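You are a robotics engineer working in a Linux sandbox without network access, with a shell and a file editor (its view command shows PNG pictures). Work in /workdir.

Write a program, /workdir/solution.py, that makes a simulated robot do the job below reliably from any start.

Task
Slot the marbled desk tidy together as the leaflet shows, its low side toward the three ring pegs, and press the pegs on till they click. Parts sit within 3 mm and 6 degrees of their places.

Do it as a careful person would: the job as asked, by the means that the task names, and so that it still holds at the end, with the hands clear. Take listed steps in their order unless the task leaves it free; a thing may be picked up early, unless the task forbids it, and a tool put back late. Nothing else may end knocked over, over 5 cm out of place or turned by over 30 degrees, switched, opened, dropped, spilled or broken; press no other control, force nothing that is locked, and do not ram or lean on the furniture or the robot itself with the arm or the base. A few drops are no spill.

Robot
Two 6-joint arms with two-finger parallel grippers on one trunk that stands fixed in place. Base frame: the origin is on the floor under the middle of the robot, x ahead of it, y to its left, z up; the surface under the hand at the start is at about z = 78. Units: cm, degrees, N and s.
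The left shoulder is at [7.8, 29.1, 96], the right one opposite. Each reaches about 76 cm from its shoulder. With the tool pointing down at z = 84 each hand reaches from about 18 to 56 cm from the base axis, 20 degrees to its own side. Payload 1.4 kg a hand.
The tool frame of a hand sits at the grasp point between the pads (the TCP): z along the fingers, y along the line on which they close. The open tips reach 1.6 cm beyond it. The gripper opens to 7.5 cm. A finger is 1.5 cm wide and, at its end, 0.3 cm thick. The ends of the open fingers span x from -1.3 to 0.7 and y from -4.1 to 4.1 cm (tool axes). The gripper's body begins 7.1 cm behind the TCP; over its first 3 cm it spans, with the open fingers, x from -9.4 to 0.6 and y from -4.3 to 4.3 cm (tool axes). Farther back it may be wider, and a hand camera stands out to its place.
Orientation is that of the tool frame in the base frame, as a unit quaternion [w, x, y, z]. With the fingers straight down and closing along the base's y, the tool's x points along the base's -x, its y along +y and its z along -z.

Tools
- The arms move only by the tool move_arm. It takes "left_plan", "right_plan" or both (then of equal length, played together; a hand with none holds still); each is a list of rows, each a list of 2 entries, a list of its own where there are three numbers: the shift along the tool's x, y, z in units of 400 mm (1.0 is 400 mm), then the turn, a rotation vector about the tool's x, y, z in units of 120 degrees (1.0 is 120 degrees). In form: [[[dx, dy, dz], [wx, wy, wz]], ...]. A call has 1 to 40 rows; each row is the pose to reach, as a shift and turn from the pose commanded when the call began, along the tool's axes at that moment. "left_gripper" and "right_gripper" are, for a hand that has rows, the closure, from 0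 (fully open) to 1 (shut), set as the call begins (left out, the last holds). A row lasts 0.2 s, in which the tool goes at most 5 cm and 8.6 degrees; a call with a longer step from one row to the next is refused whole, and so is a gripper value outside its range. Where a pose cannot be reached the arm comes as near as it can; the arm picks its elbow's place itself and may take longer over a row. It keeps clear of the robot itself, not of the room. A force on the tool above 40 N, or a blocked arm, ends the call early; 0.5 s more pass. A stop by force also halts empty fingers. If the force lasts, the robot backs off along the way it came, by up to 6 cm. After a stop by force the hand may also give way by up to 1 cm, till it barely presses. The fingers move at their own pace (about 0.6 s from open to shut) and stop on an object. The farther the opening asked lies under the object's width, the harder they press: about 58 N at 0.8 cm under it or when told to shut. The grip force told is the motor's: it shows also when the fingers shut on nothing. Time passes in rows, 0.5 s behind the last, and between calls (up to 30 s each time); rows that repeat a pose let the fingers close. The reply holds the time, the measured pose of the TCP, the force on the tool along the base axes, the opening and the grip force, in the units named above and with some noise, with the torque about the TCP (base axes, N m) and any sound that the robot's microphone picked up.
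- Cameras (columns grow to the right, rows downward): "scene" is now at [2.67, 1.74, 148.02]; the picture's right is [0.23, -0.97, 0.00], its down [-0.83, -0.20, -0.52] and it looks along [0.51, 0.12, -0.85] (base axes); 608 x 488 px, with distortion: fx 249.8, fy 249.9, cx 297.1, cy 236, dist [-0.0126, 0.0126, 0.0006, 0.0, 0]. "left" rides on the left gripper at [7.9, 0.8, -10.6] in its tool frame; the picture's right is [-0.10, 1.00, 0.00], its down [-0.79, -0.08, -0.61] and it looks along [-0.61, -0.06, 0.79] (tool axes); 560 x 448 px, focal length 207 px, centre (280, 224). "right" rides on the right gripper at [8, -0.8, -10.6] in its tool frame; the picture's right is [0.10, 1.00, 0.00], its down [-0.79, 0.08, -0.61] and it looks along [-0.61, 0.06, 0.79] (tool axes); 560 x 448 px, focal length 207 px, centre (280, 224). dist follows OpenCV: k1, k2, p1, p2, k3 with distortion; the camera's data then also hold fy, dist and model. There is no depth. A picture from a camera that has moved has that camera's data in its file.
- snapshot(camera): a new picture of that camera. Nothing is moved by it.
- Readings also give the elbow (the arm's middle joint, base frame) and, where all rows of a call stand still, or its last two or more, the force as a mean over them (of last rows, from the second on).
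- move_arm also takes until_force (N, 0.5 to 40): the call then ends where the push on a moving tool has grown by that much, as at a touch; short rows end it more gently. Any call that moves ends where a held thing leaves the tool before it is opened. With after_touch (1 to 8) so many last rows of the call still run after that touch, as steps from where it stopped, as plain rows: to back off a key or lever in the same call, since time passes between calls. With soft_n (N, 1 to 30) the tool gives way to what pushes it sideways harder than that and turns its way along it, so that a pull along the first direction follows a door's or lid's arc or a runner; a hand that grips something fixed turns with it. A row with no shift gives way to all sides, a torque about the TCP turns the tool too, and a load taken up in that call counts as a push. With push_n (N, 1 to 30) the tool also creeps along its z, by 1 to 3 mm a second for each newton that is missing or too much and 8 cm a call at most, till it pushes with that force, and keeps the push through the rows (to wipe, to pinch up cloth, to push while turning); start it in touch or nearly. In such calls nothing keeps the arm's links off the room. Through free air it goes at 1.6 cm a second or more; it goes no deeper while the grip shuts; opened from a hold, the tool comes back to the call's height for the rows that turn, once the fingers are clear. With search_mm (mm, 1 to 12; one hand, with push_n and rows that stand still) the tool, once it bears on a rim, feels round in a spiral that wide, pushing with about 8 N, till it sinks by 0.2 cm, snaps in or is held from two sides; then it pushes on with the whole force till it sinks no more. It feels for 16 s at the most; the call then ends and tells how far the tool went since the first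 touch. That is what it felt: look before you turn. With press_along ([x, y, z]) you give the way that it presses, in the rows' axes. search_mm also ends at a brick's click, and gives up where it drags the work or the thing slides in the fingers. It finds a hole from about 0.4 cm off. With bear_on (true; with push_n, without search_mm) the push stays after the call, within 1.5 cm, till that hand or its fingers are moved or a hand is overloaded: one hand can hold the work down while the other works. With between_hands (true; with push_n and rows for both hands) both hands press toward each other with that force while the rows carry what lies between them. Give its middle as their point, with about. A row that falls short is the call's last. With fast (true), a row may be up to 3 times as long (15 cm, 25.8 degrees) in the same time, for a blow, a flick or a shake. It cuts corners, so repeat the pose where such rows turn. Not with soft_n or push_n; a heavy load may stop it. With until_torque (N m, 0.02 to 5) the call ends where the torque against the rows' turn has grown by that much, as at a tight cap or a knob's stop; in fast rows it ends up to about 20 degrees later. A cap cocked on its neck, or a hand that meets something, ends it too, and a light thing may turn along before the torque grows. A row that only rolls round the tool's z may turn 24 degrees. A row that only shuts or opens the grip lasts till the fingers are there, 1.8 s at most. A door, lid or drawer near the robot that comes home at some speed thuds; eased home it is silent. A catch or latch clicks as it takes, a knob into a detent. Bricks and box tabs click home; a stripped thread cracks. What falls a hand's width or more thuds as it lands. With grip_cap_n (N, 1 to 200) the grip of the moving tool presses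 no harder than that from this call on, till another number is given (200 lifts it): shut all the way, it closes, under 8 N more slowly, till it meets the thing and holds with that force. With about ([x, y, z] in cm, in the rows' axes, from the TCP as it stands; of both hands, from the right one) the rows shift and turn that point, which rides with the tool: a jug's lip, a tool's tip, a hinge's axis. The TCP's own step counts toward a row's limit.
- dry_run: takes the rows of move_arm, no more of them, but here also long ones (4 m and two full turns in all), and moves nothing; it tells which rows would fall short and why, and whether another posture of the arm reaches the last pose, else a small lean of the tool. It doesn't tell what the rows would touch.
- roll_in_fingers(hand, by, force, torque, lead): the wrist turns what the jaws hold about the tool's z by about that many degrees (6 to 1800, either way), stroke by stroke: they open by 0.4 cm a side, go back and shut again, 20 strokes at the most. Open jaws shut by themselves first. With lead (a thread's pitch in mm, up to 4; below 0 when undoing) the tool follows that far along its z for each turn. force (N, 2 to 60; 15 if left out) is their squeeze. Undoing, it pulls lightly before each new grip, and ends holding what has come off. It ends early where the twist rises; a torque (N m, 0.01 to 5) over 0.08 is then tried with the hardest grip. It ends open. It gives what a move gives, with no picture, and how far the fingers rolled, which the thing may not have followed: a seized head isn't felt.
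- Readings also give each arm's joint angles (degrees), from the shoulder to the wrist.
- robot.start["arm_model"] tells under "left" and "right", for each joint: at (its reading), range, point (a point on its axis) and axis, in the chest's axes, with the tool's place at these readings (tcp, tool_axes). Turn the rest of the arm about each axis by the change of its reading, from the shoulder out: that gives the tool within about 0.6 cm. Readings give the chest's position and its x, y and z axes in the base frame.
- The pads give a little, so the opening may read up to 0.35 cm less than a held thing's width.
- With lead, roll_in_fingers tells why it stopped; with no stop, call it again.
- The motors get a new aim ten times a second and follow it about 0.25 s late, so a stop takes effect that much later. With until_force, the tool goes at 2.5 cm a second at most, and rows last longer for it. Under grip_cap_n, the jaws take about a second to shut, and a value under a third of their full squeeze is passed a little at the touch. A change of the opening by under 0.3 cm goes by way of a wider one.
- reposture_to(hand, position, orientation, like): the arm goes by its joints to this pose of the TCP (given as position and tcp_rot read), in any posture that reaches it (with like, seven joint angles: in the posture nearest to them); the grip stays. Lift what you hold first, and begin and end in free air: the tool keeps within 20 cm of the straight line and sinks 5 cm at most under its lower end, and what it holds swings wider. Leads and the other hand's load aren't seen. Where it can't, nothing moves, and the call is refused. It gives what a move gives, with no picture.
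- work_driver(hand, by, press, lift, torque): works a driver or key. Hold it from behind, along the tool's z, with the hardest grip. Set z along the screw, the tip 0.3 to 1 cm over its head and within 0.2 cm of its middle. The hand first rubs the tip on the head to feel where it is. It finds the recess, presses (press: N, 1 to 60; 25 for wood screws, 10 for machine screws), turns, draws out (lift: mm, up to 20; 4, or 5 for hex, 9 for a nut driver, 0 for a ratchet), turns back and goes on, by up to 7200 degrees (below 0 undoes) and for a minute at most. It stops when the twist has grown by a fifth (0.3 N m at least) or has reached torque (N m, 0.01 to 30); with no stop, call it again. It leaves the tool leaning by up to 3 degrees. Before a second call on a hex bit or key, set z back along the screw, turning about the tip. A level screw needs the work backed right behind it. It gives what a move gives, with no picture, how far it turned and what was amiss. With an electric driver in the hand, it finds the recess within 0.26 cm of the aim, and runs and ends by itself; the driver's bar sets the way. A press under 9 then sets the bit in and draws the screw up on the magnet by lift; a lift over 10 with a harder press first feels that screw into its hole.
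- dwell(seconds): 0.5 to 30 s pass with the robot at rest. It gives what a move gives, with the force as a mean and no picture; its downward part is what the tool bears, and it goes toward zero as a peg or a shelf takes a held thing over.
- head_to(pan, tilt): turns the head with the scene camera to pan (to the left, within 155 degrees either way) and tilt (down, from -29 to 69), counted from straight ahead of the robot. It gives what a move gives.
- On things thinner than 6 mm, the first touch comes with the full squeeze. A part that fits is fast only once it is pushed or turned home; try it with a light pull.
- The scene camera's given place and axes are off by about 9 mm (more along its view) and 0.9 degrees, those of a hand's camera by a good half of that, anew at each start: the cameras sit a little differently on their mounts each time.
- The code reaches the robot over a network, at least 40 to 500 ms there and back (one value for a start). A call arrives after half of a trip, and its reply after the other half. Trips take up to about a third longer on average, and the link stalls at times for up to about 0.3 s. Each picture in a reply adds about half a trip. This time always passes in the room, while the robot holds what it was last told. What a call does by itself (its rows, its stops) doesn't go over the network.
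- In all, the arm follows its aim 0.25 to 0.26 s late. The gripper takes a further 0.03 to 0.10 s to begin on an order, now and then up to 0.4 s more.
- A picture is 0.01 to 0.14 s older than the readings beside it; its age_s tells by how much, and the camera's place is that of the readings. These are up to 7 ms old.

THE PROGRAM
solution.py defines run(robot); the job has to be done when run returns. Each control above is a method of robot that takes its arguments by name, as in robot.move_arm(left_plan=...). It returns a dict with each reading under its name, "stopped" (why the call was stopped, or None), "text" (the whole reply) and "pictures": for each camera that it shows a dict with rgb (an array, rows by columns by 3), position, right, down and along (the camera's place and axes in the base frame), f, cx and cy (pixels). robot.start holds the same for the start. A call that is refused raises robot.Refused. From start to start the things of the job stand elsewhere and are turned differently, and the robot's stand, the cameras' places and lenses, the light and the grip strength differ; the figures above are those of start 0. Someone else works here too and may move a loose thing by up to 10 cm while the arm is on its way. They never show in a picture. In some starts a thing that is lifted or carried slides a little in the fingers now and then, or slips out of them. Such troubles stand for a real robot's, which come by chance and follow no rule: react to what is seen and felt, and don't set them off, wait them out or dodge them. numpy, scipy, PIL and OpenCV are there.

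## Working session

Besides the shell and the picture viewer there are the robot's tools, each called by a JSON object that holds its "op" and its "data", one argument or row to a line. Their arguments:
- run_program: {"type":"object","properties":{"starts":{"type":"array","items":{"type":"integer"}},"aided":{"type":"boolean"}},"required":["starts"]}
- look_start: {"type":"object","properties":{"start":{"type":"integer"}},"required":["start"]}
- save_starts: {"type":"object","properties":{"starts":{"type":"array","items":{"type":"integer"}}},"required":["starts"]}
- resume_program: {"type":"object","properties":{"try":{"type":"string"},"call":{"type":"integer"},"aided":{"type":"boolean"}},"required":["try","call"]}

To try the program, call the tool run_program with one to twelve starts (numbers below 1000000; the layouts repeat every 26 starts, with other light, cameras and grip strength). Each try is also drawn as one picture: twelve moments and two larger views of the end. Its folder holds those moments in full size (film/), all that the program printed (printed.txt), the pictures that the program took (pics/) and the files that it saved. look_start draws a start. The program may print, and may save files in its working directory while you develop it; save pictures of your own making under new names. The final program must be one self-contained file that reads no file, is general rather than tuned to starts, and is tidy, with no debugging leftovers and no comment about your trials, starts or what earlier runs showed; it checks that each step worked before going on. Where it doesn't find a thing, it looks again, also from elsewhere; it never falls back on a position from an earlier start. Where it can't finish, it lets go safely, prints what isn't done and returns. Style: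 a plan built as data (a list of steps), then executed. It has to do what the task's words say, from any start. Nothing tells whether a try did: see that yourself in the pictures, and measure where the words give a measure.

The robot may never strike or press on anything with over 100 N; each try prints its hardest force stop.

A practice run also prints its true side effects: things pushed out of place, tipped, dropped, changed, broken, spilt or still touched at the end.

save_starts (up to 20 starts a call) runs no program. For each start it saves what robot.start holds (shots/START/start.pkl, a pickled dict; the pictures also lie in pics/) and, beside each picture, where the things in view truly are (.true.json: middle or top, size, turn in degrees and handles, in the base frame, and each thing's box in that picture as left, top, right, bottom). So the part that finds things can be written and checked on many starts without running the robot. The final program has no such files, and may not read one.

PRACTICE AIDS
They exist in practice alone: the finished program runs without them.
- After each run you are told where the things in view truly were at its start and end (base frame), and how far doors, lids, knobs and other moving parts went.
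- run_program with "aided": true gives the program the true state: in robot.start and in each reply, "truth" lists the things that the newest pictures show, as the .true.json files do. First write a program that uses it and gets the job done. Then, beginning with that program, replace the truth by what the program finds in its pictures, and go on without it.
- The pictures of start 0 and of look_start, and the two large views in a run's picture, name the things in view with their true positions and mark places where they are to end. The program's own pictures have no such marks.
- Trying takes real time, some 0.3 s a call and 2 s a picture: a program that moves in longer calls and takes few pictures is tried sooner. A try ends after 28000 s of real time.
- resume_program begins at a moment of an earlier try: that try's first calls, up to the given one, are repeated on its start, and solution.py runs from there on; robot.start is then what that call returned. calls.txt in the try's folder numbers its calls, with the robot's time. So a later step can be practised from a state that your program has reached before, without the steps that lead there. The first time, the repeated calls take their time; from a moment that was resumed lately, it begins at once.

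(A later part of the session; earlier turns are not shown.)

```bash
cd /workdir && cat dev/p1_geom.py dev/p2_shapes.py dev/p4_arm.py
```

```text
"""Builds the marbled desk tidy: three long panels, four cross panels, three ring pegs.

The arms' readings are several degrees off, so every part is measured in the pictures of the
hand cameras, by fitting a model of its edges, and the hands are steered by what is measured.
Lengths are in cm, angles in degrees, and poses are 4 x 4 matrices.
"""
from contextlib import suppress
from itertools import chain

import cv2
import numpy as np
from scipy.spatial.transform import Rotation

# ---------------------------------------------------------------- poses

RAD = np.pi / 180


def turn(vector):
    return cv2.Rodrigues(np.asarray(vector, float) * RAD)[0]


def turn_of(matrix):
    return Rotation.from_matrix(matrix[:3, :3]).as_rotvec(degrees=True)


def pose(position=(0, 0, 0), rotation=None):
    out = np.eye(4)
    out[:3, 3] = position
    if rotation is not None:
        out[:3, :3] = rotation
    return out


def shift(x=0.0, y=0.0, z=0.0):
    return pose((x, y, z))


def spin(x=0.0, y=0.0, z=0.0):
    return pose(rotation=turn((x, y, z)))


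def step(six):
    return pose(six[:3], turn(six[3:]))


def six_of(frame):
    return np.r_[frame[:3, 3], turn_of(frame)]


def inv(frame):
    return pose(-frame[:3, :3].T @ frame[:3, 3], frame[:3, :3].T)


def apply(frame, points):
    return np.asarray(points, float) @ frame[:3, :3].T + frame[:3, 3]


def flat(x, y, z, yaw):
    return pose((x, y, z), turn((0, 0, yaw)))


def yaw_of(frame):
    return np.arctan2(frame[1, 0], frame[0, 0]) / RAD


def wrap(angle):
    return (angle + 180) % 360 - 180


def unit(vectors):
    return vectors / np.maximum(np.linalg.norm(vectors, axis=-1, keepdims=True), 1e-9)


def cross_matrix(v):
    return np.array([[0, -v[2], v[1]], [v[2], 0, -v[0]], [-v[1], v[0], 0]])


def adjoint(frame):
    """Carries a small step (shift, turn) given in this frame's axes into its parent's."""
    out = np.zeros((6, 6))
    out[:3, :3] = out[3:, 3:] = frame[:3, :3]
    out[:3, 3:] = cross_matrix(frame[:3, 3]) @ frame[:3, :3] * RAD
    return out


def spread(*sigmas):
    return np.diag(np.square(np.array(sigmas, float)))


def grid(*axes):
    return np.stack(np.meshgrid(*axes, indexing="ij"), -1).reshape(-1, len(axes))


def span(limit, pitch):
    count = int(round(limit / pitch))
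    return np.arange(-count, count + 1) * pitch


def steps(sixes):
    out = np.tile(np.eye(4), (len(sixes), 1, 1))
    out[:, :3, 3] = sixes[:, :3]
    out[:, :3, :3] = Rotation.from_rotvec(sixes[:, 3:], degrees=True).as_matrix()
    return out


# ---------------------------------------------------------------- the kit

THICK = 0.5                                   # of every panel
SLOT = 0.61                                   # width of slots and grooves
CHAMFER = 0.2
LONG_HALF, CROSS_HALF = 8.0, 5.4
LONG_SLOTS = (-6.6, -2.2, 2.2, 6.6)
LONG_SLOT_FLOOR, CROSS_SLOT_DEPTH = 3.1, 2.45
CROSS_SLOTS = (-4.2, 0.0, 4.2)
HEIGHT = {"blue": 8.7, "yellow": 7.2, "pink": 5.7, "teal": 6.5}     # at the panel's middle
CROSS_SLOPE = 1.5 / 4.2
BASE_HALF, BASE_HEIGHT = (9.0, 8.0), 1.5      # the base's frame lies on its top face
GROOVE_Y = {"blue": 5.4, "yellow": 1.2, "pink": -3.0}
GROOVE_HALF, GROOVE_DEPTH = 8.04, 0.6
LEAN = 8.3                                    # of a long panel that has tipped over in its groove
STUD_X, STUD_Y, STUD_RADIUS, STUD_HEIGHT = (-4.4, 0.0, 4.4), -6.2, 0.3, 0.55
PEG_RADIUS, PEG_HEIGHT = 0.9, 2.2
BOARD_HALF, BOARD_HEIGHT = (9.5, 18.5), 0.9   # the rack's frame lies on its board
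RACK_Y = tuple(15.8 - 4.4 * i for i in range(7))
RAIL_HALF, RAIL_HEIGHT, RAIL_GAP, RAIL_THICK = 5.0, 2.0, 0.7, 0.6


class Shape:
    """Edges to look for, and convex blocks that hide what lies behind them.

    An edge is (start, end, normal of one face, normal of the other, colour). With two equal
    normals it is a marking on a face, and they point away from the named colour.
    """

    def __init__(self, edges=(), blocks=(), rounds=()):
        self.edges, self.blocks, self.rounds = list(edges), list(blocks), list(rounds)

    def __add__(self, other):
        return Shape(self.edges + other.edges, self.blocks + other.blocks, self.rounds + other.rounds)


def block(x, y, z, slope=0.0):
    """Six half-spaces (n, d), n . p <= d; the top may rise along x."""
    return np.array([[-1, 0, 0, -x[0]], [1, 0, 0, x[1]], [0, -1, 0, -y[0]], [0, 1, 0, y[1]],
                     [0, 0, -1, -z[0]], [-slope, 0, 1, z[1]]], float)


def prism_edges(outline, y, colour):
    """The edges of an anticlockwise outline in x and z that is drawn out between two y."""
    points = np.array([(x, 0, z) for x, z in outline], float)
    along = unit(np.roll(points, -1, 0) - points)
    normals = np.c_[along[:, 2], np.zeros(len(points)), -along[:, 0]]
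    edges = []
    for i, point in enumerate(points):
        following = points[(i + 1) % len(points)]
        for level, face in zip(y, (-1, 1)):
            edges.append((point + (0, level, 0), following + (0, level, 0), normals[i], (0, face, 0), colour))
        if np.cross(along[i - 1], along[i])[1] < 0:
            edges.append((point + (0, y[0], 0), point + (0, y[1], 0), normals[i - 1], normals[i], colour))
    return edges


def box(x, y, z, colour=None):
    outline = [(x[0], z[0]), (x[1], z[0]), (x[1], z[1]), (x[0], z[1])]
    return Shape(prism_edges(outline, y, colour) if colour else [], [block(x, y, z)])


def slot_outline(x, mouth, floor):
    """One slot, passed from -x to +x if it opens downward, else from +x to -x."""
    way = np.sign(floor - mouth)
    half = [(SLOT / 2 + CHAMFER, mouth), (SLOT / 2, mouth + way * CHAMFER), (SLOT / 2, floor)]
    return [(x - way * dx, z) for dx, z in half] + [(x + way * dx, z) for dx, z in half[::-1]]


def teeth(half, slots):
    ends = [-half] + [x + side * SLOT / 2 for x in slots for side in (-1, 1)] + [half]
    return list(zip(ends[::2], ends[1::2]))


def panel_shape(colour):
    """A panel's frame lies in the middle of its lower edge; a cross panel is high at +x."""
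    y, top = (-THICK / 2, THICK / 2), HEIGHT[colour]
    if colour == "teal":
        half = CROSS_HALF
        outline = [(-half, 0)] + [p for x in CROSS_SLOTS for p in slot_outline(x, 0, CROSS_SLOT_DEPTH)]
        outline += [(half, 0), (half, top + half * CROSS_SLOPE), (-half, top - half * CROSS_SLOPE)]
        blocks = [block((-half, half), y, (CROSS_SLOT_DEPTH, top), CROSS_SLOPE)]
        blocks += [block(x, y, (0, CROSS_SLOT_DEPTH)) for x in teeth(half, CROSS_SLOTS)]
    else:
        half = LONG_HALF
        outline = [(-half, 0), (half, 0), (half, top)]
        outline += [p for x in LONG_SLOTS[::-1] for p in slot_outline(x, top, LONG_SLOT_FLOOR)] + [(-half, top)]
        blocks = [block((-half, half), y, (0, LONG_SLOT_FLOOR))]
        blocks += [block(x, y, (LONG_SLOT_FLOOR, top)) for x in teeth(half, LONG_SLOTS)]
    return Shape(prism_edges(outline, y, colour), blocks)


def marking(x, y, colour, inside):
    """A rectangle on the plane z = 0 with the colour inside it or outside it."""
    corners = np.array([(x[0], y[0], 0), (x[1], y[0], 0), (x[1], y[1], 0), (x[0], y[1], 0)], float)
    outward = np.array([(0, -1, 0), (1, 0, 0), (0, 1, 0), (-1, 0, 0)], float) * (1 if inside else -1)
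    return Shape([(corners[i], corners[(i + 1) % 4], outward[i], outward[i], colour) for i in range(4)])


def base_shape(free_grooves, free_studs):
    x, y = (-BASE_HALF[0], BASE_HALF[0]), (-BASE_HALF[1], BASE_HALF[1])
    shape = marking(x, y, "rim", True) + box(x, y, (-BASE_HEIGHT, -0.05))
    for colour in free_grooves:
        middle = GROOVE_Y[colour]
        shape += marking((-GROOVE_HALF, GROOVE_HALF), (middle - SLOT / 2, middle + SLOT / 2), "white", False)
    for stud in free_studs:
        shape += Shape(rounds=[((stud, STUD_Y, 0), ((STUD_RADIUS, 0), (STUD_RADIUS, STUD_HEIGHT - 0.2)), "brass")])
    return shape


def rack_shape():
    x, y = (-BOARD_HALF[0], BOARD_HALF[0]), (-BOARD_HALF[1], BOARD_HALF[1])
    shape = box(x, y, (-BOARD_HEIGHT, 0), "wood")
    for middle in RACK_Y:
        for near in (middle + RAIL_GAP / 2, middle - RAIL_GAP / 2 - RAIL_THICK):
            shape += box((-RAIL_HALF, RAIL_HALF), (near, near + RAIL_THICK), (0, RAIL_HEIGHT))
    return shape


def peg_shape(colour):
    """A peg's frame lies in the middle of its foot."""
    profile = ((PEG_RADIUS - 0.06, 0), (PEG_RADIUS, 0.06), (PEG_RADIUS, PEG_HEIGHT - 0.25), (PEG_RADIUS - 0.25, PEG_HEIGHT))
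    inner = PEG_RADIUS * 0.7
    return Shape(blocks=[block((-inner, inner), (-inner, inner), (0, PEG_HEIGHT - 0.2))],
                 rounds=[((0, 0, 0), profile, colour)])


# A finger in the tool's axes, y counted outward from its pad: its outer front edge and the pad's rear edge.
FINGER_FRONT = np.array([(0.75, 0.18, 1.07), (0.75, 0.40, -0.13), (0.75, 0.58, -1.23),
                         (0.75, 1.06, -2.43), (0.75, 1.66, -3.83), (0.75, 2.24, -5.23)])
FINGER_REAR = np.array([(-1.30, 0, 0.77), (-2.19, 0, -0.43), (-3.13, 0, -1.93), (-3.98, 0, -3.23)])
FINGER_END = np.array([(0.4, 0, 1.57), (-0.4, 0, 1.57)])
FINGER_ROOT = np.array([(0.75, 2.6, -6.2), (0.75, 2.6, -7.1), (-5.0, 0, -7.1)])
TIP = 1.6


def finger(points, opening, side):
    return (points + (0, opening / 2, 0)) * (1, side, 1)


def fingers_shape(opening):
    edges = []
    for side in (-1, 1):
        for line, normal in ((FINGER_FRONT, (0, side, 0)), (FINGER_REAR, (0, -side, 0)), (FINGER_END, (0, -side, 1))):
            points = finger(line, opening, side)
            edges += [(a, b, normal, normal, "dark") for a, b in zip(points, points[1:])]
    return Shape(edges)


def gripper_shape(opening):
    """What a gripper and its wrist hide from another camera."""
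    wide = opening / 2
    return (box((-2.2, 0.9), (-wide - 0.7, wide + 0.7), (-1, TIP + 0.1)) + box((-5, 0.9), (-wide - 2.3, wide + 2.3), (-7, -1))
            + box((-9.5, 2), (-5, 5), (-26, -7)) + box((2, 10.5), (-3, 3), (-14, -8.5)))


def filled(corners, pitch):
    """Points all over a four-cornered face."""
    a, b, c, d = np.array(corners, float)
    counts = [int(max(np.linalg.norm(p - q), np.linalg.norm(r - s)) / pitch) + 2 for p, q, r, s in ((a, b, d, c), (a, d, b, c))]
    u, v = grid(*(np.linspace(0, 1, count) for count in counts)).T[..., None]
    return (a * (1 - u) + b * u) * (1 - v) + (d * (1 - u) + c * u) * v


# A finger's cross-sections: z, x of its rear and front edge, and its thickness.
FINGER_CUTS = ((1.57, -0.4, 0.4, 0.2), (1.0, -1.15, 0.75, 0.3), (-0.3, -2.1, 0.75, 0.45), (-1.3, -2.8, 0.75, 0.6),
               (-3.3, -4.0, 0.75, 1.45), (-7.1, -5.0, 0.75, 2.6))
FINGER_POINTS = np.vstack([filled([(r, t * out, z), (f, t * out, z), (g, u * out, w), (s, u * out, w)], 0.4 - z / 8)
                           for (z, r, f, t), (w, s, g, u) in zip(FINGER_CUTS, FINGER_CUTS[1:]) for out in (0, 1)])
BODY_POINTS = np.vstack([filled([(x, -wide, z), (x, wide, z), (u, wide, w), (u, -wide, w)], 1.0) for x, z, u, w, wide in (
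    (-9.6, -6.9, 0.8, -6.9, 4.6), (-9.6, -6.9, -9.6, -12, 4.6), (0.8, -8.5, 6.2, -11.6, 1.5),
    (6.2, -11.6, 9.8, -9.1, 3.0), (9.8, -9.1, 11.3, -11.1, 3.0))])


def hand_points(opening):
    return np.vstack([finger(FINGER_POINTS, opening, -1), finger(FINGER_POINTS, opening, 1), BODY_POINTS])


# ---------------------------------------------------------------- the arms

class Trouble(Exception):
    """A step did not go as planned."""


def hand(position, heading=0.0, tilt=0.0):
    """A tool pose: fingers down and closing across the heading, then tilted to point along it."""
    return pose(position, turn((0, 0, heading)) @ turn((0, -tilt, 0)) @ np.diag([-1.0, 1.0, -1.0]))


def straight(corners, pace):
    """Poses on straight lines from the first corner on, at most pace cm or three times as many degrees apart."""
    poses = []
    for start, end in zip(corners, corners[1:]):
        way = six_of(inv(start) @ end)
        count = int(np.ceil(max(np.linalg.norm(way[:3]) / pace, np.linalg.norm(way[3:]) / (3 * pace), 0.1)))
        poses += [start @ step(way * (i + 1) / count) for i in range(count)]
    return poses


def row_of(six):
    return [(six[:3] / 40).tolist(), (six[3:] / 120).tolist()]


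# What makes a tool lie elsewhere than it is read, and how large each part may be.
JOINT_ZERO, SAG, STAND, WRIST, LOCAL = slice(0, 6), slice(6, 9), slice(9, 15), slice(15, 21), slice(21, 27)
LOCAL_SIZES = np.array([0.12, 0.12, 0.12, 0.25, 0.25, 0.25])
ERROR_SIZES = np.r_[0.7, 0.7, 0.7, 3.5, 3.5, 3.5, [0.25] * 3, [1.2] * 3, [0.5] * 3, [0.2] * 3, [0.7] * 3, LOCAL_SIZES]
STRAIGHTEST_ELBOW = 14.0
FULL_OPENING = 7.5


class Arm:
    """Moves one hand. Its poses are true ones: the readings, corrected by the estimated errors."""

    def __init__(self, robot, side, errors):
        self.robot, self.side, self.errors = robot, side, errors
        start, model = robot.start, robot.start["arm_model"][side]
        chest = pose(start["chest position"], np.array(start["chest axes"], float).T)
        self.used = np.linalg.norm(model["axis"], axis=1) > 0.5
        self.zero, self.limits = np.array(model["at"])[self.used], np.array(model["range"])[self.used]
        self.limits[2, 0] = STRAIGHTEST_ELBOW
        self.axes = unit(np.array(model["axis"])[self.used] @ chest[:3, :3].T)
        self.points = apply(chest, model["point"])[self.used]
        self.tool_at_zero = chest @ pose(model["tcp"], Rotation.from_matrix(np.array(model["tool_axes"]).T).as_matrix())
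        self.heard = ""
        self.read(start)
        self.told_mount = inv(self.reading) @ Picture(start["pictures"][side]).camera
        self.mount, self.looked_from = self.told_mount, self.reading

    def read(self, reply):
        w, x, y, z = reply[self.side + "_tcp_rot"]
        self.joints = np.array(reply[self.side + "_joint angles"], float)[self.used]
        self.take_reading(pose(reply[self.side + "_position"], Rotation.from_quat((x, y, z, w)).as_matrix()))
        self.force = np.array(reply[self.side + "_force"], float)
        self.opening, self.squeeze = reply[self.side + "_opening"], reply[self.side + "_finger_force"]

    def take_reading(self, reading):
        self.reading = reading
        self.joints = self.solve(reading, self.joints, self.as_read)[0]

    def as_read(self, joints):
        """The tool's pose by the robot's own model, and its steps (in its own axes) per degree of each joint."""
        frame, axes, points = np.eye(4), np.empty((6, 3)), np.empty((6, 3))
        for i, angle in enumerate(joints - self.zero):
            axes[i], points[i] = frame[:3, :3] @ self.axes[i], apply(frame, self.points[i])
            rotation = turn(self.axes[i] * angle)
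            frame = frame @ pose(self.points[i] - rotation @ self.points[i], rotation)
        frame = frame @ self.tool_at_zero
        rates = np.c_[np.cross(axes, frame[:3, 3] - points) * RAD @ frame[:3, :3], axes @ frame[:3, :3]]
        return frame, rates.T, points

    def truly(self, joints):
        """The tool's true pose, its steps per degree of each joint, and per unit of each error."""
        frame, rates, points = self.as_read(joints)
        masses = np.array([points[1:3].mean(0), points[2:4].mean(0), points[4], (points[5] + frame[:3, 3]) / 2])
        axis = frame[:3, :3] @ rates[3:, 1]
        loads = np.array([np.cross(masses[i:] - points[i + 1], (0, 0, -0.09)).sum(0) @ axis for i in range(3)])
        bent = joints + self.errors[JOINT_ZERO]
        bent[1:4] += self.errors[SAG] * loads
        frame, rates, _ = self.as_read(bent)
        foot = pose(self.points[0])
        stand = foot @ step(self.errors[STAND])
        frame = stand @ inv(foot) @ frame @ step(self.errors[WRIST] + self.errors[LOCAL])
        return frame, rates, np.hstack([rates, rates[:, 1:4] * loads, adjoint(inv(frame) @ stand), np.eye(6), np.eye(6)])

    @property
    def tool(self):
        return self.truly(self.joints)[0]

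    def bearing(self, point):
        return np.arctan2(*(np.asarray(point)[:2] - self.points[0, :2])[::-1]) / RAD

    def solve(self, target, joints=None, model=None):
        """The joint angles for a pose, and by how many degrees they keep clear of their limits."""
        if joints is None:
            bearing = self.bearing(target[:3, 3])
            heading = np.arctan2(-target[0, 1], target[1, 1]) / RAD
            joints = np.array([-bearing, 30, 90, 55, 90, wrap(heading - bearing)])
        for _ in range(20):
            frame, rates, _ = (model or self.truly)(joints)
            miss = six_of(inv(frame) @ target)
            if np.abs(miss).max() < 0.003:
                return joints, min((joints - self.limits[:, 0]).min(), (self.limits[:, 1] - joints).min())
            change = np.linalg.solve(rates.T @ rates + 1e-4 * np.eye(6), rates.T @ miss)
            joints = joints + change * min(1, 25 / np.abs(change).max())
        return joints, -99.0

    def room(self, *targets):
        """The least clearance from the joint limits at these poses, in degrees; below 0 if one is out of reach."""
        least = np.inf
        for target in targets:
            least = min(least, self.solve(target)[1])
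            if least < 0:
                break
        return least

    def meets_body(self, target):
        row = row_of(six_of(inv(self.reading) @ self.as_read(self.solve(target)[0])[0]))
        return "body" in self.robot.dry_run(**{self.side + "_plan": [row]})["text"]

    def send(self, path, opening=None, **options):
        """Runs through a path of joint angles, a row for each."""
        readings = [self.as_read(joints)[0] for joints in path]
        if opening is not None:
            options[self.side + "_gripper"] = float(np.clip(1 - opening / FULL_OPENING, 0, 1))
        origin = self.reading
        while readings:
            sixes = [six_of(inv(origin) @ reading) for reading in readings[:40]]
            count = next((i for i, six in enumerate(sixes) if np.linalg.norm(six[3:]) > 110), len(sixes))
            rows = [row_of(six) for six in sixes[:count]]
            reply = self.robot.move_arm(**{self.side + "_plan": rows}, **options)
            self.read(reply)
            self.heard += str(reply.get("heard", ""))
            if reply["stopped"]:
                raise Trouble(f"the {self.side} arm was stopped ({reply['stopped']})")
            if "out of reach" in reply["text"] and np.abs(rows).max() > 1e-3:
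                raise Trouble(f"the {self.side} arm fell short")
            origin, readings = readings[count - 1], readings[count:]

    def trace(self, poses, **options):
        """Runs through the poses, a row for each."""
        path = [self.joints]
        for target in poses:
            joints, room = self.solve(target, path[-1])
            if room < -2:
                raise Trouble(f"the {self.side} arm cannot reach far enough")
            path.append(joints)
        self.send(path[1:], **options)

    def line(self, *targets, pace=2.0, **options):
        self.trace(straight((self.tool, *targets), pace), **options)

    def swing(self, target, **options):
        """Goes to the pose by the joints, with a soft start and end."""
        joints, room = self.solve(target)
        if room < 0:
            raise Trouble(f"the {self.side} arm cannot reach far enough")
        rates = np.array([self.as_read(self.joints + part * (joints - self.joints))[1] @ (joints - self.joints)
                          for part in np.linspace(0, 1, 7)])
        count = max(np.linalg.norm(rates[:, :3], axis=1).max() / 2.6, np.linalg.norm(rates[:, 3:], axis=1).max() / 4.8)
        parts = (1 - np.cos(np.linspace(0, np.pi, int(count) + 3)[1:])) / 2
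        self.send([self.joints + part * (joints - self.joints) for part in parts], **options)

    def settle(self, target, within=(0.1, 0.1, 0.1), tries=5):
        """Goes to the pose, and nudges the hand till it rests that near to it along the tool's axes."""
        for _ in range(tries):
            miss = six_of(inv(self.tool) @ target)
            if (np.abs(miss) < np.r_[within, 0.4, 0.4, 0.4]).all() or self.force[2] > 15:
                break
            self.line(target, pace=1.0)

    def grip(self, opening, **options):
        self.send([self.joints] * 2, opening, **options)
```

```bash
cd /workdir && cat dev/p3_vision.py
```

```text
# ---------------------------------------------------------------- fitting shapes to pictures

# Colour: hue, its tolerance, and the least saturation, after white balance.
COLOURS = {"teal": (172, 30, 0.30), "blue": (225, 18, 0.30), "pink": (332, 22, 0.25),
           "yellow": (57, 13, 0.32), "wood": (37, 14, 0.25), "orange": (19, 12, 0.5),
           "purple": (273, 30, 0.2), "brass": (44, 18, 0.35)}
KINDS = list(COLOURS) + ["white", "rim", "dark"]
GAMMA = 2.6


class Picture:
    def __init__(self, data):
        self.f = np.array([data["f"], data.get("fy", data["f"])], float)
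        self.centre = np.array([data["cx"], data["cy"]], float) - 0.5
        self.dist = np.asarray(data.get("dist", np.zeros(5)), float)
        u, _, v = np.linalg.svd(np.array([data["right"], data["down"], data["along"]], float).T)
        self.camera = pose(data["position"], u @ v)
        rgb = np.asarray(data["rgb"], np.float32)
        few = rgb[::4, ::4].reshape(-1, 3)
        high, low = few.max(1), few.min(1)
        grey = few[(low > 0.65 * high) & (high > np.percentile(high, 50)) & (high < 250)]
        white = np.median(grey / grey.mean(1, keepdims=True), 0) if len(grey) > 100 else np.ones(3)
        self.rgb = (rgb / white).astype(np.float32)
        self.light = (np.maximum(self.rgb, 1) / 255) ** GAMMA     # in which a blurred edge keeps its place
        self.hsv = cv2.cvtColor(cv2.GaussianBlur(self.rgb, (0, 0), 0.7) / 255, cv2.COLOR_RGB2HSV)
        self.clipped = np.clip((cv2.GaussianBlur(rgb.max(2), (0, 0), 0.7) - 225) / 20, 0, 1)
        self.free = np.ones(rgb.shape[:2], np.uint8)      # where the gripper hides nothing
        self.maps = {}

    def project(self, points):
        """Pixels of points that are given in the camera's axes."""
        xy = points[..., :2] / np.maximum(points[..., 2:], 0.5)
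        if self.dist.any():
            k1, k2, p1, p2, k3 = self.dist
            xy = np.clip(xy, -2, 2)
            x, y = xy[..., 0], xy[..., 1]
            r2 = x * x + y * y
            radial = 1 + r2 * (k1 + r2 * (k2 + r2 * k3))
            xy = np.stack([x * radial + 2 * p1 * x * y + p2 * (r2 + 2 * x * x),
                           y * radial + p1 * (r2 + 2 * y * y) + 2 * p2 * x * y], -1)
        return xy * self.f + self.centre

    def rays(self, pixels):
        matrix = np.array([[self.f[0], 0, self.centre[0]], [0, self.f[1], self.centre[1]], [0, 0, 1]])
        xy = cv2.undistortPoints(np.asarray(pixels, float).reshape(-1, 1, 2), matrix, self.dist)[:, 0]
        return np.c_[xy, np.ones(len(xy))] @ self.camera[:3, :3].T

    def on_level(self, pixels, z):
        rays, eye = self.rays(pixels), self.camera[:3, 3]
        return eye + rays * (z - eye[2]) / np.minimum(rays[:, 2:], -1e-3)

    def shows(self, pixels, margin=3):
        size = np.array(self.free.shape[::-1])
        inside = ((pixels >= margin) & (pixels <= size - 1 - margin)).all(-1)
        index = np.clip(np.rint(pixels), 0, size - 1).astype(int)
        return inside & (self.free[index[..., 1], index[..., 0]] > 0)

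    def likeness(self, kind):
        """How much each pixel looks like that colour, from 0 to 1; for white, its lightness."""
        if kind not in self.maps:
            hue, saturation, value = cv2.split(self.hsv)
            if kind in COLOURS:
                middle, tolerance, least = COLOURS[kind]
                drift = self.clipped * (60 + 120 * (middle // 120) - middle) * 0.6      # toward yellow, cyan or magenta
                like = np.clip(2.5 - 2 * np.abs(wrap(hue - middle - drift)) / (tolerance + np.abs(drift)), 0, 1)
                like *= np.clip((saturation - least * (1 - 0.4 * self.clipped)) / 0.15 + 0.7, 0, 1) * np.clip(value / 0.04 - 0.5, 0, 1)
            elif kind == "dark":
                like = -2.0 * np.log(np.clip(self.rgb.max(2), 60, 160))
            else:
                like = np.log(self.rgb.min(2) + 12) * (1.5 if kind == "white" else 6.0)
            self.maps[kind] = like.astype(np.float32)
        return self.maps[kind]


def read_at(image, pixels):
    xy = pixels.astype(np.float32)
    return cv2.remap(image, xy[..., 0], xy[..., 1], cv2.INTER_LINEAR, borderMode=cv2.BORDER_REPLICATE)


def round_edges(foot, profile, colour, eye):
    """The outline of a turned body, as seen from the eye, in short edges."""
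    angles = np.arange(24) * 15 * RAD
    ring = np.c_[np.cos(angles), np.sin(angles), np.zeros(24)]
    points = np.vstack([ring * radius + (0, 0, z) for radius, z in profile]) + foot
    ahead = unit(points.mean(0) - eye)
    side = unit(np.cross(ahead, (0.3, 0.5, 0.1)))
    seen = (points - eye) @ np.array([side, np.cross(ahead, side)]).T / ((points - eye) @ ahead)[:, None]
    hull = points[cv2.convexHull((seen * 1000).astype(np.float32), returnPoints=False).ravel()]
    edges = []
    for start, end in zip(hull, np.roll(hull, -1, 0)):
        outward = unit(np.cross(end - start, start - eye))
        outward *= np.sign(outward @ (start - points.mean(0)))
        edges.append((start, end, outward, outward, colour))
    return edges


def hidden(points, eye, parts):
    """Which of the points lie behind a block of the parts, each a (shape, pose)."""
    out = np.zeros(len(points), bool)
    for shape, frame in parts:
        if shape.blocks:
            planes, back = np.array(shape.blocks), inv(frame)
            start = apply(back, points)
            rate = np.einsum("bpk,nk->nbp", planes[..., :3], apply(back, eye) - start)
            room = planes[..., 3] - np.einsum("bpk,nk->nbp", planes[..., :3], start)
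            when = room / np.where(np.abs(rate) < 1e-9, 1e-9, rate)
            enter = np.where(rate < -1e-9, when, 0).max(2).clip(0)
            leave = np.where(rate >= -1e-9, when, 1).min(2).clip(None, 1)
            out |= (enter < leave).any(1)
    return out


class Outline:
    """Points on the visible outline of a body (a list of parts) with that pose in the camera."""

    def __init__(self, picture, body, frame, others=(), spacing=4.0, clip=True):
        eye = inv(frame)[:3, 3]
        rows = []
        for number, (shape, place) in enumerate(body):
            local_eye = apply(inv(place), eye)
            edges = shape.edges + [e for r in shape.rounds for e in round_edges(*r, local_eye)]
            if not edges:
                continue
            start, end, one, other = (np.array([e[i] for e in edges], float) for i in range(4))
            view = local_eye - start
            kinds = np.array([KINDS.index(e[4]) for e in edges])
            facing = (one * view).sum(1) > 0, (other * view).sum(1) > 0
            keep = (facing[0] != facing[1]) | (one == other).all(1)
            ends = apply(frame @ place, np.array([start, end]))
            length = np.linalg.norm(np.diff(picture.project(ends), axis=0)[0], axis=1)
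            count = np.where(keep & (length > 1.5), np.clip(np.rint(length / spacing), 1, 70), 0).astype(int)
            which = np.repeat(np.arange(len(edges)), count)
            part = (np.arange(len(which)) - np.repeat(np.cumsum(count) - count, count) + 0.5) / count[which]
            rotation = place[:3, :3].T
            rows.append(np.c_[apply(place, start[which] + part[:, None] * (end - start)[which]),
                              unit(end - start)[which] @ rotation, unit(one + other)[which] @ rotation,
                              kinds[which],
                              np.full(len(which), number), count[which]])
        rows = np.vstack(rows) if rows else np.zeros((0, 12))
        seen = apply(frame, rows[:, :3])
        keep = seen[:, 2] > 2
        if clip:
            keep &= picture.shows(picture.project(seen))
        rows = rows[keep]
        across = unit(np.cross(rows[:, 3:6], rows[:, :3] - eye))
        across *= np.sign((across * rows[:, 6:9]).sum(1, keepdims=True))
        keep = ~hidden(rows[:, :3] + 0.04 * across, eye, body)
        for side in (-0.15, 0.15):
            beside = apply(frame, rows[:, :3] + side * across)
            keep &= ~hidden(beside - 0.45 * unit(beside), np.zeros(3), others)
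        rows = rows[keep]
        self.points, self.along, self.across = rows[:, :3], rows[:, 3:6], across[keep]
        self.kind, self.part = rows[:, 9].astype(int), rows[:, 10].astype(int)
        self.weight = np.minimum(1, 12 / rows[:, 11]) ** 0.5      # a long edge shares its errors

    def in_picture(self, picture, frame):
        """Pixels, outward normals, and how the former move along the latter with a step of the body."""
        seen = apply(frame, self.points)
        pixels = picture.project(seen)
        tangent = unit(picture.project(seen + 0.01 * self.along @ frame[:3, :3].T) - pixels)
        normal = tangent[:, ::-1] * (1, -1)
        outward = picture.project(seen + 0.01 * self.across @ frame[:3, :3].T) - pixels
        normal *= np.where((normal * outward).sum(1, keepdims=True) < 0, -1, 1)
        gain = normal * picture.f / seen[:, 2:]
        gain = np.c_[gain, -(gain * seen[:, :2]).sum(1) / seen[:, 2]] @ frame[:3, :3]
        return pixels, normal, np.c_[gain, np.cross(self.points, gain) * RAD]


def edge_profiles(picture, outline, pixels, normal, reach):
    """Offsets along each normal, and how much the picture looks like that edge at each of them."""
    offsets = np.arange(-reach - 2, reach + 2.01, 0.5)
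    line = pixels[:, None] + offsets[:, None] * normal[:, None]
    tangent = (normal[:, ::-1] * (1, -1))[:, None]
    colour = sum(read_at(picture.light, line + t * tangent) for t in (-1, 0, 1)) / 3
    change = colour[:, 5:-3] - colour[:, 3:-5]
    slope = np.sqrt((change ** 2).mean(2))
    level = colour[:, 4:-4].mean(2)
    level = GAMMA * level * (1 + 0.1 * level ** (-1 / GAMMA))
    agree = np.zeros_like(slope)
    for kind in np.unique(outline.kind):
        rows = outline.kind == kind
        like = read_at(picture.likeness(KINDS[kind]), line[rows])
        agree[rows] = np.clip(like[:, :-8] - like[:, 8:], 0, 1)
        if KINDS[kind] in ("white", "rim"):
            slope[rows] = np.maximum(-change[rows].mean(2), 0)
    strength = slope / (slope + 0.04 * level) * (0.12 + 0.88 * agree) * picture.shows(line[:, 4:-4], 1)
    return offsets[4:-4], slope, strength


def edge_offsets(offsets, slope, strength, expected, sigma):
    """The likeliest edge near the expected offset, to a fraction of a pixel, and its strength."""
    peak = (slope[:, 1:-1] >= slope[:, :-2]) & (slope[:, 1:-1] > slope[:, 2:])
    near = np.exp(-0.5 * ((offsets[1:-1] - expected[:, None]) / sigma) ** 2)
    best = (strength[:, 1:-1] * peak * near).argmax(1) + 1
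    rows = np.arange(len(best))
    before, at, after = (slope[rows, best + i] for i in (-1, 0, 1))
    fraction = np.clip((before - after) / np.minimum(before - 2 * at + after, -1e-6) / 2, -0.5, 0.5)
    return offsets[best] + 0.5 * fraction, strength[rows, best] * peak[rows, best - 1]


class Fit:
    """A body's pose in the camera, the information on it, and the share of the outline that was seen."""

    def __init__(self, frame, information, outline, hits):
        self.frame, self.information, self.outline, self.hits = frame, information, outline, hits
        self.count = int(hits.sum())
        self.share = self.count / max(len(hits), 1)
        self.score = self.count * self.share ** 2


EDGE_NOISE = 0.7      # pixels


def fit(picture, body, guess, covariance, others=(), reaches=(6, 3, 2), start=None):
    """Moves the body's pose in the camera from the guess till its outline lies on the picture's edges."""
    frame = guess if start is None else start
    prior = np.linalg.inv(covariance)
    for reach in reaches:
        outline = Outline(picture, body, frame, others)
        if len(outline.points) < 6:
            return Fit(frame, np.zeros((6, 6)), outline, np.zeros(len(outline.points), bool))
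        pixels, normal, gain = outline.in_picture(picture, frame)
        profiles = edge_profiles(picture, outline, pixels, normal, reach)
        moved, pull = np.zeros(6), prior @ six_of(inv(frame) @ guess)
        for sigma in np.geomspace(reach * 0.7, max(0.6, reach * 0.25), 5):
            found, strength = edge_offsets(*profiles, gain @ moved, sigma)
            for _ in range(2):
                weight = strength * outline.weight / (1 + ((found - gain @ moved) / sigma) ** 2) ** 2
                weight /= EDGE_NOISE ** 2
                information = gain.T @ (weight[:, None] * gain)
                moved = np.linalg.solve(information + prior, gain.T @ (weight * found) + pull)
        frame = frame @ step(moved)
    return Fit(frame, information, outline, (np.abs(found - gain @ moved) < 0.9) & (strength > 0.25))


def match(picture, outline, frames, blur):
    """How well the outline agrees with the colours of the picture, for each pose in the camera."""
    total, count = np.zeros(len(frames)), np.zeros(len(frames))
    for kind in np.unique(outline.kind):
        rows = outline.kind == kind
        like = cv2.GaussianBlur(picture.likeness(KINDS[kind]), (0, 0), blur)
        gap = 0.3 * outline.across[rows]
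        points = np.vstack([outline.points[rows] - gap, outline.points[rows] + gap]).astype(np.float32)
        for at in range(0, len(frames), 2000):
            some = frames[at:at + 2000].astype(np.float32)
            pixels = picture.project((some[:, :3, :3] @ points.T + some[:, :3, 3:]).transpose(0, 2, 1))
            inside, outside = np.split(read_at(like, pixels), 2, 1)
            shown = np.logical_and(*np.split(picture.shows(pixels), 2, 1))
            limit = 0.4 if KINDS[kind] == "rim" else 1.0
            total[at:at + 2000] += (np.clip(inside - outside, -limit, limit) * shown).sum(1)
            count[at:at + 2000] += shown.sum(1)
    return total / np.maximum(count, 0.6 * len(outline.points) + 1)


def hide_gripper(picture, mount, opening):
    """Marks the pixels that the hand's own fingers and body cover."""
    seen = inv(mount)
    outlines = [np.array([(0.75, -5.6, -6.3), (0.75, 5.6, -6.3), (3, 7, -12), (3, -7, -12)])]
    for side in (-1, 1):
        rim = np.vstack([FINGER_END[:1], FINGER_FRONT, FINGER_ROOT, FINGER_REAR[::-1], FINGER_END[1:]])
        pad = np.vstack([rim[-6:], (0.75, 0, TIP), (0.75, 0, -7.1)])
        front = np.vstack([rim[1:9], (0.75, 0, -7.1), (0.75, 0, TIP)])
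        outlines += [finger(points, opening, side) for points in (rim, pad, front)]
    covered = np.zeros_like(picture.free)
    for points in outlines:
        cv2.fillPoly(covered, [np.rint(picture.project(apply(seen, points))).astype(np.int32)], 1)
    lowest = int(picture.project(apply(seen, [(0.75, 0, -6.3)]))[0, 1])
    covered[lowest:, 130:430] = 1
    picture.free = 1 - cv2.dilate(covered, np.ones((5, 5), np.uint8))


def best_few(scores, sixes, count, apart):
    """The best candidates that differ by more than apart in some respect."""
    chosen, scores = [], scores.copy()
    while len(chosen) < count and scores.max() > -1:
        chosen.append(int(scores.argmax()))
        scores[(np.abs(sixes - sixes[chosen[-1]]) <= apart).all(1)] = -9
    return chosen


def calibrate_mount(picture, mount, opening):
    """The camera's pose in the tool, found from where it sees the fingers."""
    body, guess = [(fingers_shape(opening), np.eye(4))], inv(mount)
    sixes = grid(span(1.5, 0.3), span(1.5, 0.15), span(1.5, 0.15), [0], [0], [0])
    frames = guess @ steps(sixes)
    scores = match(picture, Outline(picture, body, guess), frames, 1.0)
    fits = [fit(picture, body, guess, spread(0.6, 0.6, 0.6, 0.4, 0.4, 0.4), reaches=(5, 3, 2), start=frames[i])
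            for i in best_few(scores, sixes, 3, 0.35)]
    return max(fits, key=lambda f: f.count)


def search(picture, body, guess, covariance, others=()):
    """Like fit, but first tries out all the poses that the covariance allows, a few pixels apart."""
    outline = Outline(picture, body, guess, others, spacing=10)
    starts = [guess]
    if len(outline.points) >= 10:
        root = np.linalg.cholesky(covariance)
        pixels = [picture.project(apply(guess @ step(0.01 * six), outline.points)).ravel() for six in (0 * root[0], *root.T)]
        _, sizes, ways = np.linalg.svd((np.array(pixels[1:]) - pixels[0]).T * 100, full_matrices=False)
        sizes /= np.sqrt(len(outline.points))
        pitch = 3.0
        while np.prod(1 + 2 * np.rint(2.6 * sizes / pitch)) > 40000:
            pitch *= 1.1
        shifts = grid(*(span(2.6 * size, pitch) for size in sizes))
        shifts = shifts[np.linalg.norm(shifts / sizes, axis=1) < 3.3]
        if len(shifts) > 1:
            frames = guess @ steps(shifts / sizes @ ways @ root.T)
            scores = match(picture, outline, frames, pitch / 2)
            starts = [frames[i] for i in best_few(scores, shifts, 3, 2.2 * pitch)]
    fits = [fit(picture, body, guess, covariance, others, (7, 4, 2.5, 2), start) for start in starts]
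    return max(fits, key=lambda f: f.score)
```

```bash
cd /workdir && cat dev/p5_world.py dev/p6_hands.py
```

```text
# ---------------------------------------------------------------- where things are

TABLE = 78.0
PACKED = (("teal", 0), ("blue", 0), ("teal", 0), ("pink", 0), ("teal", 180), ("yellow", 0), ("teal", 0))
# How far off a thing's pose may be: three shifts and three turns, in its own axes.
SPOTTED = spread(3, 3, 0, 0, 0, 10)
GUESSED = spread(0.5, 0.5, 0.05, 0.2, 0.2, 3)
NUDGED = spread(0.25, 0.25, 0.02, 0.1, 0.1, 1.0)
SLOTTED = spread(0.1, 0.05, 0.03, 0.7, 0.2, 0.3)
SEATED = spread(0.03, 0.03, 0.01, 0.5, 0.1, 0.2)
FIT_FLOOR = spread(0.015, 0.015, 0.015, 0.04, 0.04, 0.04)


def own_axes(frame, doubt):
    about = adjoint(pose(rotation=frame[:3, :3].T))
    return about @ doubt @ about.T


class Thing:
    """Its place is counted from what it is on: a hand, another thing, or else the robot's base."""

    def __init__(self, name, shape, colour=None):
        self.name, self.shape, self.colour = name, shape, colour
        self.on = self.place = self.index = None

    @property
    def known(self):
        return self.place is not None and (not isinstance(self.on, Thing) or self.on.known)

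    @property
    def frame(self):
        if self.on is None:
            return self.place
        return (self.on.tool if isinstance(self.on, Arm) else self.on.frame) @ self.place


class World:
    """A Kalman filter over the errors of the arms and of the head's camera, and the places of the things."""

    def __init__(self, robot):
        self.robot = robot
        self.rack, self.base = Thing("rack", rack_shape()), Thing("base", base_shape(GROOVE_Y, STUD_X))
        self.panels = [Thing(colour + " panel", panel_shape(colour), colour) for colour, _ in PACKED]
        self.pegs = [Thing(colour + " peg", peg_shape(colour), colour) for colour in ("orange", "purple", "orange")]
        self.things = [self.rack, self.base] + self.panels + self.pegs
        sizes = np.r_[ERROR_SIZES, ERROR_SIZES, 0.8, 0.8, 1.2, 0.8, 0.8, 0.8]
        self.errors, count = np.zeros(len(sizes)), len(ERROR_SIZES)
        self.covariance = spread(*sizes, *np.zeros(6 * len(self.things)))
        self.index = {"left": np.arange(count), "right": count + np.arange(count), "scene": 2 * count + np.arange(6)}
        self.arms = {"left": Arm(robot, "left", self.errors[:count]),
                     "right": Arm(robot, "right", self.errors[count:2 * count])}
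        for number, thing in enumerate(self.things):
            thing.index = len(sizes) + 6 * number + np.arange(6)
        for panel, (_, yaw), y in zip(self.panels, PACKED, RACK_Y):
            self.put(panel, self.rack, flat(0, y, 0, yaw), SLOTTED)

    def parts_on(self, thing):
        return [part for part in self.things if part.on is thing]

    def body(self, thing):
        return [(thing.shape, np.eye(4))] + [(part.shape, part.place) for part in self.parts_on(thing)]

    def loosen(self, thing, by=NUDGED):
        self.covariance[np.ix_(thing.index, thing.index)] += by

    def bend(self, arm):
        """Allows for an arm that gives way, more than it reads, to what it touches."""
        local = self.index[arm.side][LOCAL]
        self.covariance[local, local] += (2 * LOCAL_SIZES) ** 2

    def put(self, thing, on, place, doubt):
        """Starts afresh with a thing."""
        thing.on, thing.place = on, place
        self.covariance[thing.index] = self.covariance[:, thing.index] = 0
        self.loosen(thing, doubt)

    def picture(self, camera, data=None):
        """Takes a picture. The part of an arm's error that follows no rule fades as the hand moves on."""
        picture = Picture(data or self.robot.snapshot(camera=camera)["pictures"][camera])
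        picture.name, picture.told, arm = camera, picture.camera, self.arms.get(camera)
        if arm:
            arm.take_reading(picture.told @ inv(arm.told_mount))
            hide_gripper(picture, arm.mount, arm.opening)
            moved, arm.looked_from = six_of(inv(arm.looked_from) @ arm.reading), arm.reading
            kept = 0.9 * np.exp(-np.linalg.norm(moved / (12, 12, 12, 30, 30, 30)))
            local = self.index[camera][LOCAL]
            self.errors[local] *= kept
            self.covariance[local] *= kept
            self.covariance[:, local] *= kept
            self.covariance[local, local] += (1 - kept ** 2) * LOCAL_SIZES ** 2
        self.camera(picture)
        return picture

    def rates(self, thing):
        """The steps of a thing or a tool, in its own axes, per unit of each part of the filter's state."""
        rates = np.zeros((6, len(self.covariance)))
        if isinstance(thing, Arm):
            rates[:, self.index[thing.side]] = thing.truly(thing.joints)[2]
        elif thing is not None:
            rates = adjoint(inv(thing.place)) @ self.rates(thing.on)
            rates[:, thing.index] = np.eye(6)
        return rates

    def camera(self, picture):
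        """Brings the camera's pose in a fresh picture up to date, and returns its rates."""
        arm = self.arms.get(picture.name)
        if arm:
            picture.camera = arm.tool @ arm.mount
            return adjoint(inv(arm.mount)) @ self.rates(arm)
        picture.camera = picture.told @ step(self.errors[self.index["scene"]])
        return np.eye(len(self.covariance))[self.index["scene"]]

    def expect(self, picture, thing):
        """A thing's pose in the camera, its rates and its covariance."""
        by_camera = self.camera(picture)
        frame = inv(picture.camera) @ thing.frame
        rates = self.rates(thing) - adjoint(inv(frame)) @ by_camera
        eye = inv(frame)[:3, 3]
        depth = np.r_[unit(eye) * 0.04 * np.clip(np.linalg.norm(eye) - 25, 0, 20), 0, 0, 0]     # is seen poorly from afar
        return frame, rates, rates @ self.covariance @ rates.T + FIT_FLOOR + np.outer(depth, depth)

    def others(self, picture, thing):
        """The parts that may hide the thing, with their poses in the camera."""
        seen = inv(picture.camera)
        return ([(other.shape, seen @ other.frame) for other in self.things if other.known and thing not in (other, other.on)]
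                + [(gripper_shape(arm.opening), seen @ arm.tool) for arm in self.arms.values() if arm.side != picture.name])

    def measure(self, picture, thing):
        """Fits a thing near its expected place; changes nothing."""
        guess, _, doubt = self.expect(picture, thing)
        return search(picture, self.body(thing), guess, doubt, self.others(picture, thing))

    def accept(self, picture, thing, found):
        done = np.zeros(len(self.covariance))
        for _ in range(3):
            guess, rates, doubt = self.expect(picture, thing)
            gain = self.covariance @ rates.T @ np.linalg.inv(doubt)
            change = gain @ (six_of(inv(guess) @ found.frame) + rates @ done) - done
            self.errors += change[:len(self.errors)]
            for each in self.things:
                if each.place is not None:
                    each.place = each.place @ step(change[each.index])
            done += change
        self.covariance -= gain @ (doubt - np.linalg.inv(found.information + np.linalg.inv(doubt))) @ gain.T
        self.covariance = (self.covariance + self.covariance.T) / 2
        self.camera(picture)

    def see(self, picture, thing, share=0.5, count=40, moved=0.0):
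        """Measures a thing that may have moved by so much; tells whether it was there."""
        saved = self.covariance.copy()
        self.loosen(thing, moved)
        found = self.measure(picture, thing)
        guess, _, doubt = self.expect(picture, thing)
        surprise = six_of(inv(guess) @ found.frame)
        if thing.on is None and surprise @ np.linalg.solve(doubt, surprise) > 12:
            note("SURPRISE", surprise)
            self.loosen(thing, own_axes(thing.place, GUESSED))
            found = self.measure(picture, thing)
        seen = found.share >= share and found.count >= count
        note("see", picture.name, thing.name, "%.2f" % found.share, found.count, six_of(inv(self.expect(picture, thing)[0]) @ found.frame))
        overlay(picture, found, thing.name)
        if seen:
            self.accept(picture, thing, found)
        else:
            self.covariance = saved
        return seen

    def reconsider(self, picture, thing, places):
        """Moves a part to one of these places on its stand, if it fits the picture clearly better there."""
        places, scores = [thing.place] + places, []
        for thing.place in places:
            scores.append(self.measure(picture, thing).score)
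        scores[0] = 1.5 * scores[0] + 10
        thing.place = places[np.argmax(scores)]
        if np.argmax(scores): note("RECONSIDER", picture.name, thing.name, np.array(scores), six_of(inv(places[0]) @ thing.place))

    def trials(self, picture, thing, places, doubt):
        """Fits a loose thing at each of these places, with a doubt in the base's axes; changes nothing."""
        saved, fits = (thing.on, thing.place, self.covariance.copy()), []
        for place in places:
            self.put(thing, None, place, own_axes(place, doubt))
            fits.append(self.measure(picture, thing))
        thing.on, thing.place, self.covariance = saved
        return fits

    def choose(self, picture, thing, places, doubt, share, count):
        """Tells whether a loose thing is at one of these places, and notes it."""
        tries = list(zip(self.trials(picture, thing, places, doubt), places))
        found, place = max(tries, key=lambda t: t[0].score)
        note("choose", picture.name, thing.name, [("%.2f" % f.share, f.count) for f, w in tries], place[:3, 3], yaw_of(place))
        overlay(picture, found, thing.name)
        if found.share < share or found.count < count:
            return False
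        self.put(thing, None, place, own_axes(place, doubt + SPOTTED))
        self.accept(picture, thing, found)
        return True

    def sweep(self, picture, thing, height, middle, reach, yaws, share):
        """Tries the rack or the base all over a piece of the table, at these yaws; tells whether it is there."""
        self.camera(picture)
        seen, scores, sixes = inv(picture.camera), [], []
        pitch = 0.75
        blur = 1.2 if picture.name == "scene" else 2.0
        for some in np.array_split(yaws, max(1, len(yaws) // 6)):
            typical = seen @ flat(*middle, TABLE + height, np.mean(some))
            outline = Outline(picture, self.body(thing), typical, spacing=picture.f[0] * 2.5 / max(typical[2, 3], 15), clip=False)
            sixes.append(grid(middle[0] + span(reach[0], pitch), middle[1] + span(reach[1], pitch), [TABLE + height], [0], [0], some))
            scores.append(match(picture, outline, seen @ steps(sixes[-1]), blur))
        sixes = np.vstack(sixes)
        best = best_few(np.concatenate(scores), sixes, 6, (2, 2, 1, 1, 1, 12))
        return self.choose(picture, thing, steps(sixes[best]), GUESSED, share, 60)

    def clearance(self, tool, opening, *spared):
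        """How far a hand with that pose keeps from the table and from all known things but the spared ones."""
        points = apply(tool, hand_points(opening))
        least = points[:, 2].min() - TABLE
        for thing in self.things:
            if thing.known and thing not in spared and not isinstance(thing.on, Arm):
                planes = np.array(thing.shape.blocks)
                outside = apply(inv(thing.frame), points) @ planes[..., :3].reshape(-1, 3).T - planes[..., 3].ravel()
                least = min(least, outside.reshape(len(points), -1, 6).max(2).min() - 0.3 * (thing in self.pegs))
        return least


# ---------------------------------------------------------------- looking and getting about

TRAVEL = 92.0                                 # an empty hand passes over all panels at this height
WATCH = 101.0                                 # the height of a camera that watches the other hand
ROOM = 6.0                                    # degrees that a planned pose keeps from the joints' limits


def groove_seat(colour):
    return flat(0, GROOVE_Y[colour], -GROOVE_DEPTH, 180)


def lifted(frame, by):
    return shift(z=by) @ frame


def first(options, trouble):
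    """The first of the options; it is a trouble if there is none."""
    for option in options:
        return option
    raise Trouble(trouble)


class Bench:
    """What all steps share: finding things, and moving the hands between them."""

    def __init__(self, robot):
        self.robot, self.world = robot, World(robot)
        self.left, self.right = self.world.arms["left"], self.world.arms["right"]
        self.rack, self.base, self.watcher = self.world.rack, self.world.base, None
        for arm in (self.left, self.right):
            arm.mount = inv(calibrate_mount(Picture(robot.start["pictures"][arm.side]), arm.mount, arm.opening).frame)

    def home(self):
        """Where the base is worked on: left of the rack, clear of the leaflet."""
        middle = apply(self.rack.frame, (-1, 33.5, 0))
        return np.array([max(middle[0], 41.0), middle[1]])

    def other(self, arm):
        return self.right if arm is self.left else self.left

    def held(self, arm):
        return next(iter(self.world.parts_on(arm)), None)

    def above(self, arm, tool, height=TRAVEL):
        """A pose of that height from which the arm can come straight to the given one, or None."""
        rise = max(0, height - tool[2, 3])
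        back, inward = -tool[:3, 2] * (1, 1, 0) / -tool[2, 2], unit((arm.points[0] - tool[:3, 3]) * (1, 1, 0))
        shifts = [back * min(rise, 9)] + [inward * by for by in (0, 4, 8, 12, 16)]
        return next((high for by in shifts if arm.room(high := pose(by + (0, 0, rise)) @ tool) > ROOM), None)

    def rise(self, arm):
        if arm.tool[2, 3] < TRAVEL - 1:
            high = self.above(arm, arm.tool)
            arm.line(arm.tool @ shift(z=-6) if high is None else high)

    def travel(self, arm, target, **options):
        """Takes an empty hand up and over to above the pose."""
        high = self.above(arm, target)
        if high is None:
            raise Trouble(f"the {arm.side} arm cannot get above its work")
        watcher, self.watcher = self.watcher, None
        if watcher is self.other(arm):
            self.park(watcher)
        self.rise(arm)
        arm.swing(high, **options)

    def park(self, arm, aside=(0, 0)):
        x, y = (29, self.home()[1] - 3) if arm is self.left and self.rack.known else (30, 14 if arm is self.left else -38)
        target = hand((x + aside[0], y + aside[1], 99))
        if np.abs(six_of(inv(arm.tool) @ target)).max() > 4:
            self.travel(arm, target)

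    def find_rack(self):
        world = self.world
        for aside in ((0, 0), (-6, 3), (-8, -6)):
            self.park(self.right, aside)
            if aside[0]:
                self.park(self.left, aside)
            picture = world.picture("scene")
            if world.sweep(picture, self.rack, BOARD_HEIGHT, (45, -8), (18, 28), span(20, 4), 0.45):
                return
        raise Trouble("the rack is not to be seen")

    def find_base(self):
        world = self.world
        for aside in (None, (0, 0), (-4, -12), (4, -6)):
            if aside:
                self.park(self.left, aside)
            picture = world.picture("left")
            world.see(picture, self.rack, 0.45)
            if world.sweep(picture, self.base, BASE_HEIGHT, self.home() + (3, 2), (17, 17), np.arange(0, 360, 5), 0.58):
                return
        raise Trouble("the base is not to be seen")

    def survey(self):
        """Makes sure of where the rack and the base are."""
        for thing, find in ((self.rack, self.find_rack), (self.base, self.find_base)):
            if not thing.known:
                find()

    def mind_leans(self, picture):
        """Till a cross panel locks them, any jolt may tip the long panels over in their grooves."""
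        parts = self.world.parts_on(self.base)
        for panel in parts if all(part.colour in GROOVE_Y for part in parts) else ():
            seat = groove_seat(panel.colour)
            now = turn_of(inv(seat) @ panel.place)[0]
            self.world.reconsider(picture, panel, [seat @ spin(x=lean) for lean in (-LEAN, 0, LEAN) if abs(lean - now) > LEAN / 2])

    def look(self, arm, thing):
        """Measures the rack or the base in a new picture."""
        picture = self.world.picture(arm.side)
        if thing is self.base:
            self.mind_leans(picture)
        if not (self.world.see(picture, thing, 0.38, 25) or self.world.see(picture, thing, 0.45, 25, GUESSED)):
            thing.place = None
            raise Trouble(f"the {thing.name} is not where it was")
        return picture

    def watch(self, arm, frame):
        """Sets an idle hand's camera before the face of a panel that has this pose."""
        aim, views = frame[:3, 3], []
        for aside, distance, tilt in grid(span(45, 15), (29, 33, 38, 44), (45, 35)):
            tool = hand((0, 0, 0), arm.bearing(aim) + aside, tilt)
            way = unit(tool[:3, 2] * (1, 1, 0))
            eye = np.array([*(aim - distance * way)[:2], WATCH])
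            if eye[0] > 17 and np.linalg.norm(eye[:2] - arm.points[0, :2]) > 16:
                views.append((min(abs(way @ frame[:3, 1]), 0.85) / (distance + abs(aside) / 30), pose(eye - tool[:3, :3] @ arm.mount[:3, 3]) @ tool))
        view = first((tool for _, tool in sorted(views, key=lambda view: -view[0]) if arm.room(tool) > ROOM),
                     f"the {arm.side} camera cannot get a view")
        self.watcher = arm
        if np.abs(six_of(inv(arm.tool) @ view)).max() > 5:
            self.rise(arm)
            arm.swing(view, opening=FULL_OPENING)

    def close(self, arm, width, asked=0.0):
        """Closes the fingers, and makes sure that they hold something of that width."""
        arm.grip(asked)
        if not width - 0.35 < arm.opening < width + 0.15:
            arm.grip(asked)
        note("gripped", arm.opening, arm.squeeze, arm.force)
        if not width - 0.35 < arm.opening < width + 0.15:
            raise Trouble(f"the {arm.side} hand closed to {arm.opening} cm, not on what it was meant to hold")

    def withdraw(self, arm):
        """Brings a hand up from wherever it is."""
        if arm.tool[2, 3] < TRAVEL - 1:
            high = lifted(arm.tool, 3)
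            arm.line(high if arm.room(high) > 0 else arm.tool @ shift(z=-3), pace=0.7)
            self.rise(arm)

    def recover(self):
        """Brings the hands up, after a step has gone wrong; a hand keeps its part if it still has it."""
        for arm in (self.left, self.right):
            part = self.held(arm)
            if part:
                arm.grip(0)
                if arm.opening < (0.2 if part in self.world.panels else 1.3):
                    note("LOST", part.name)
                    part.on = part.place = None
            elif arm.squeeze > 5 and arm.opening > 0.2:
                arm.grip(arm.opening + 0.6)
            self.withdraw(arm)
```

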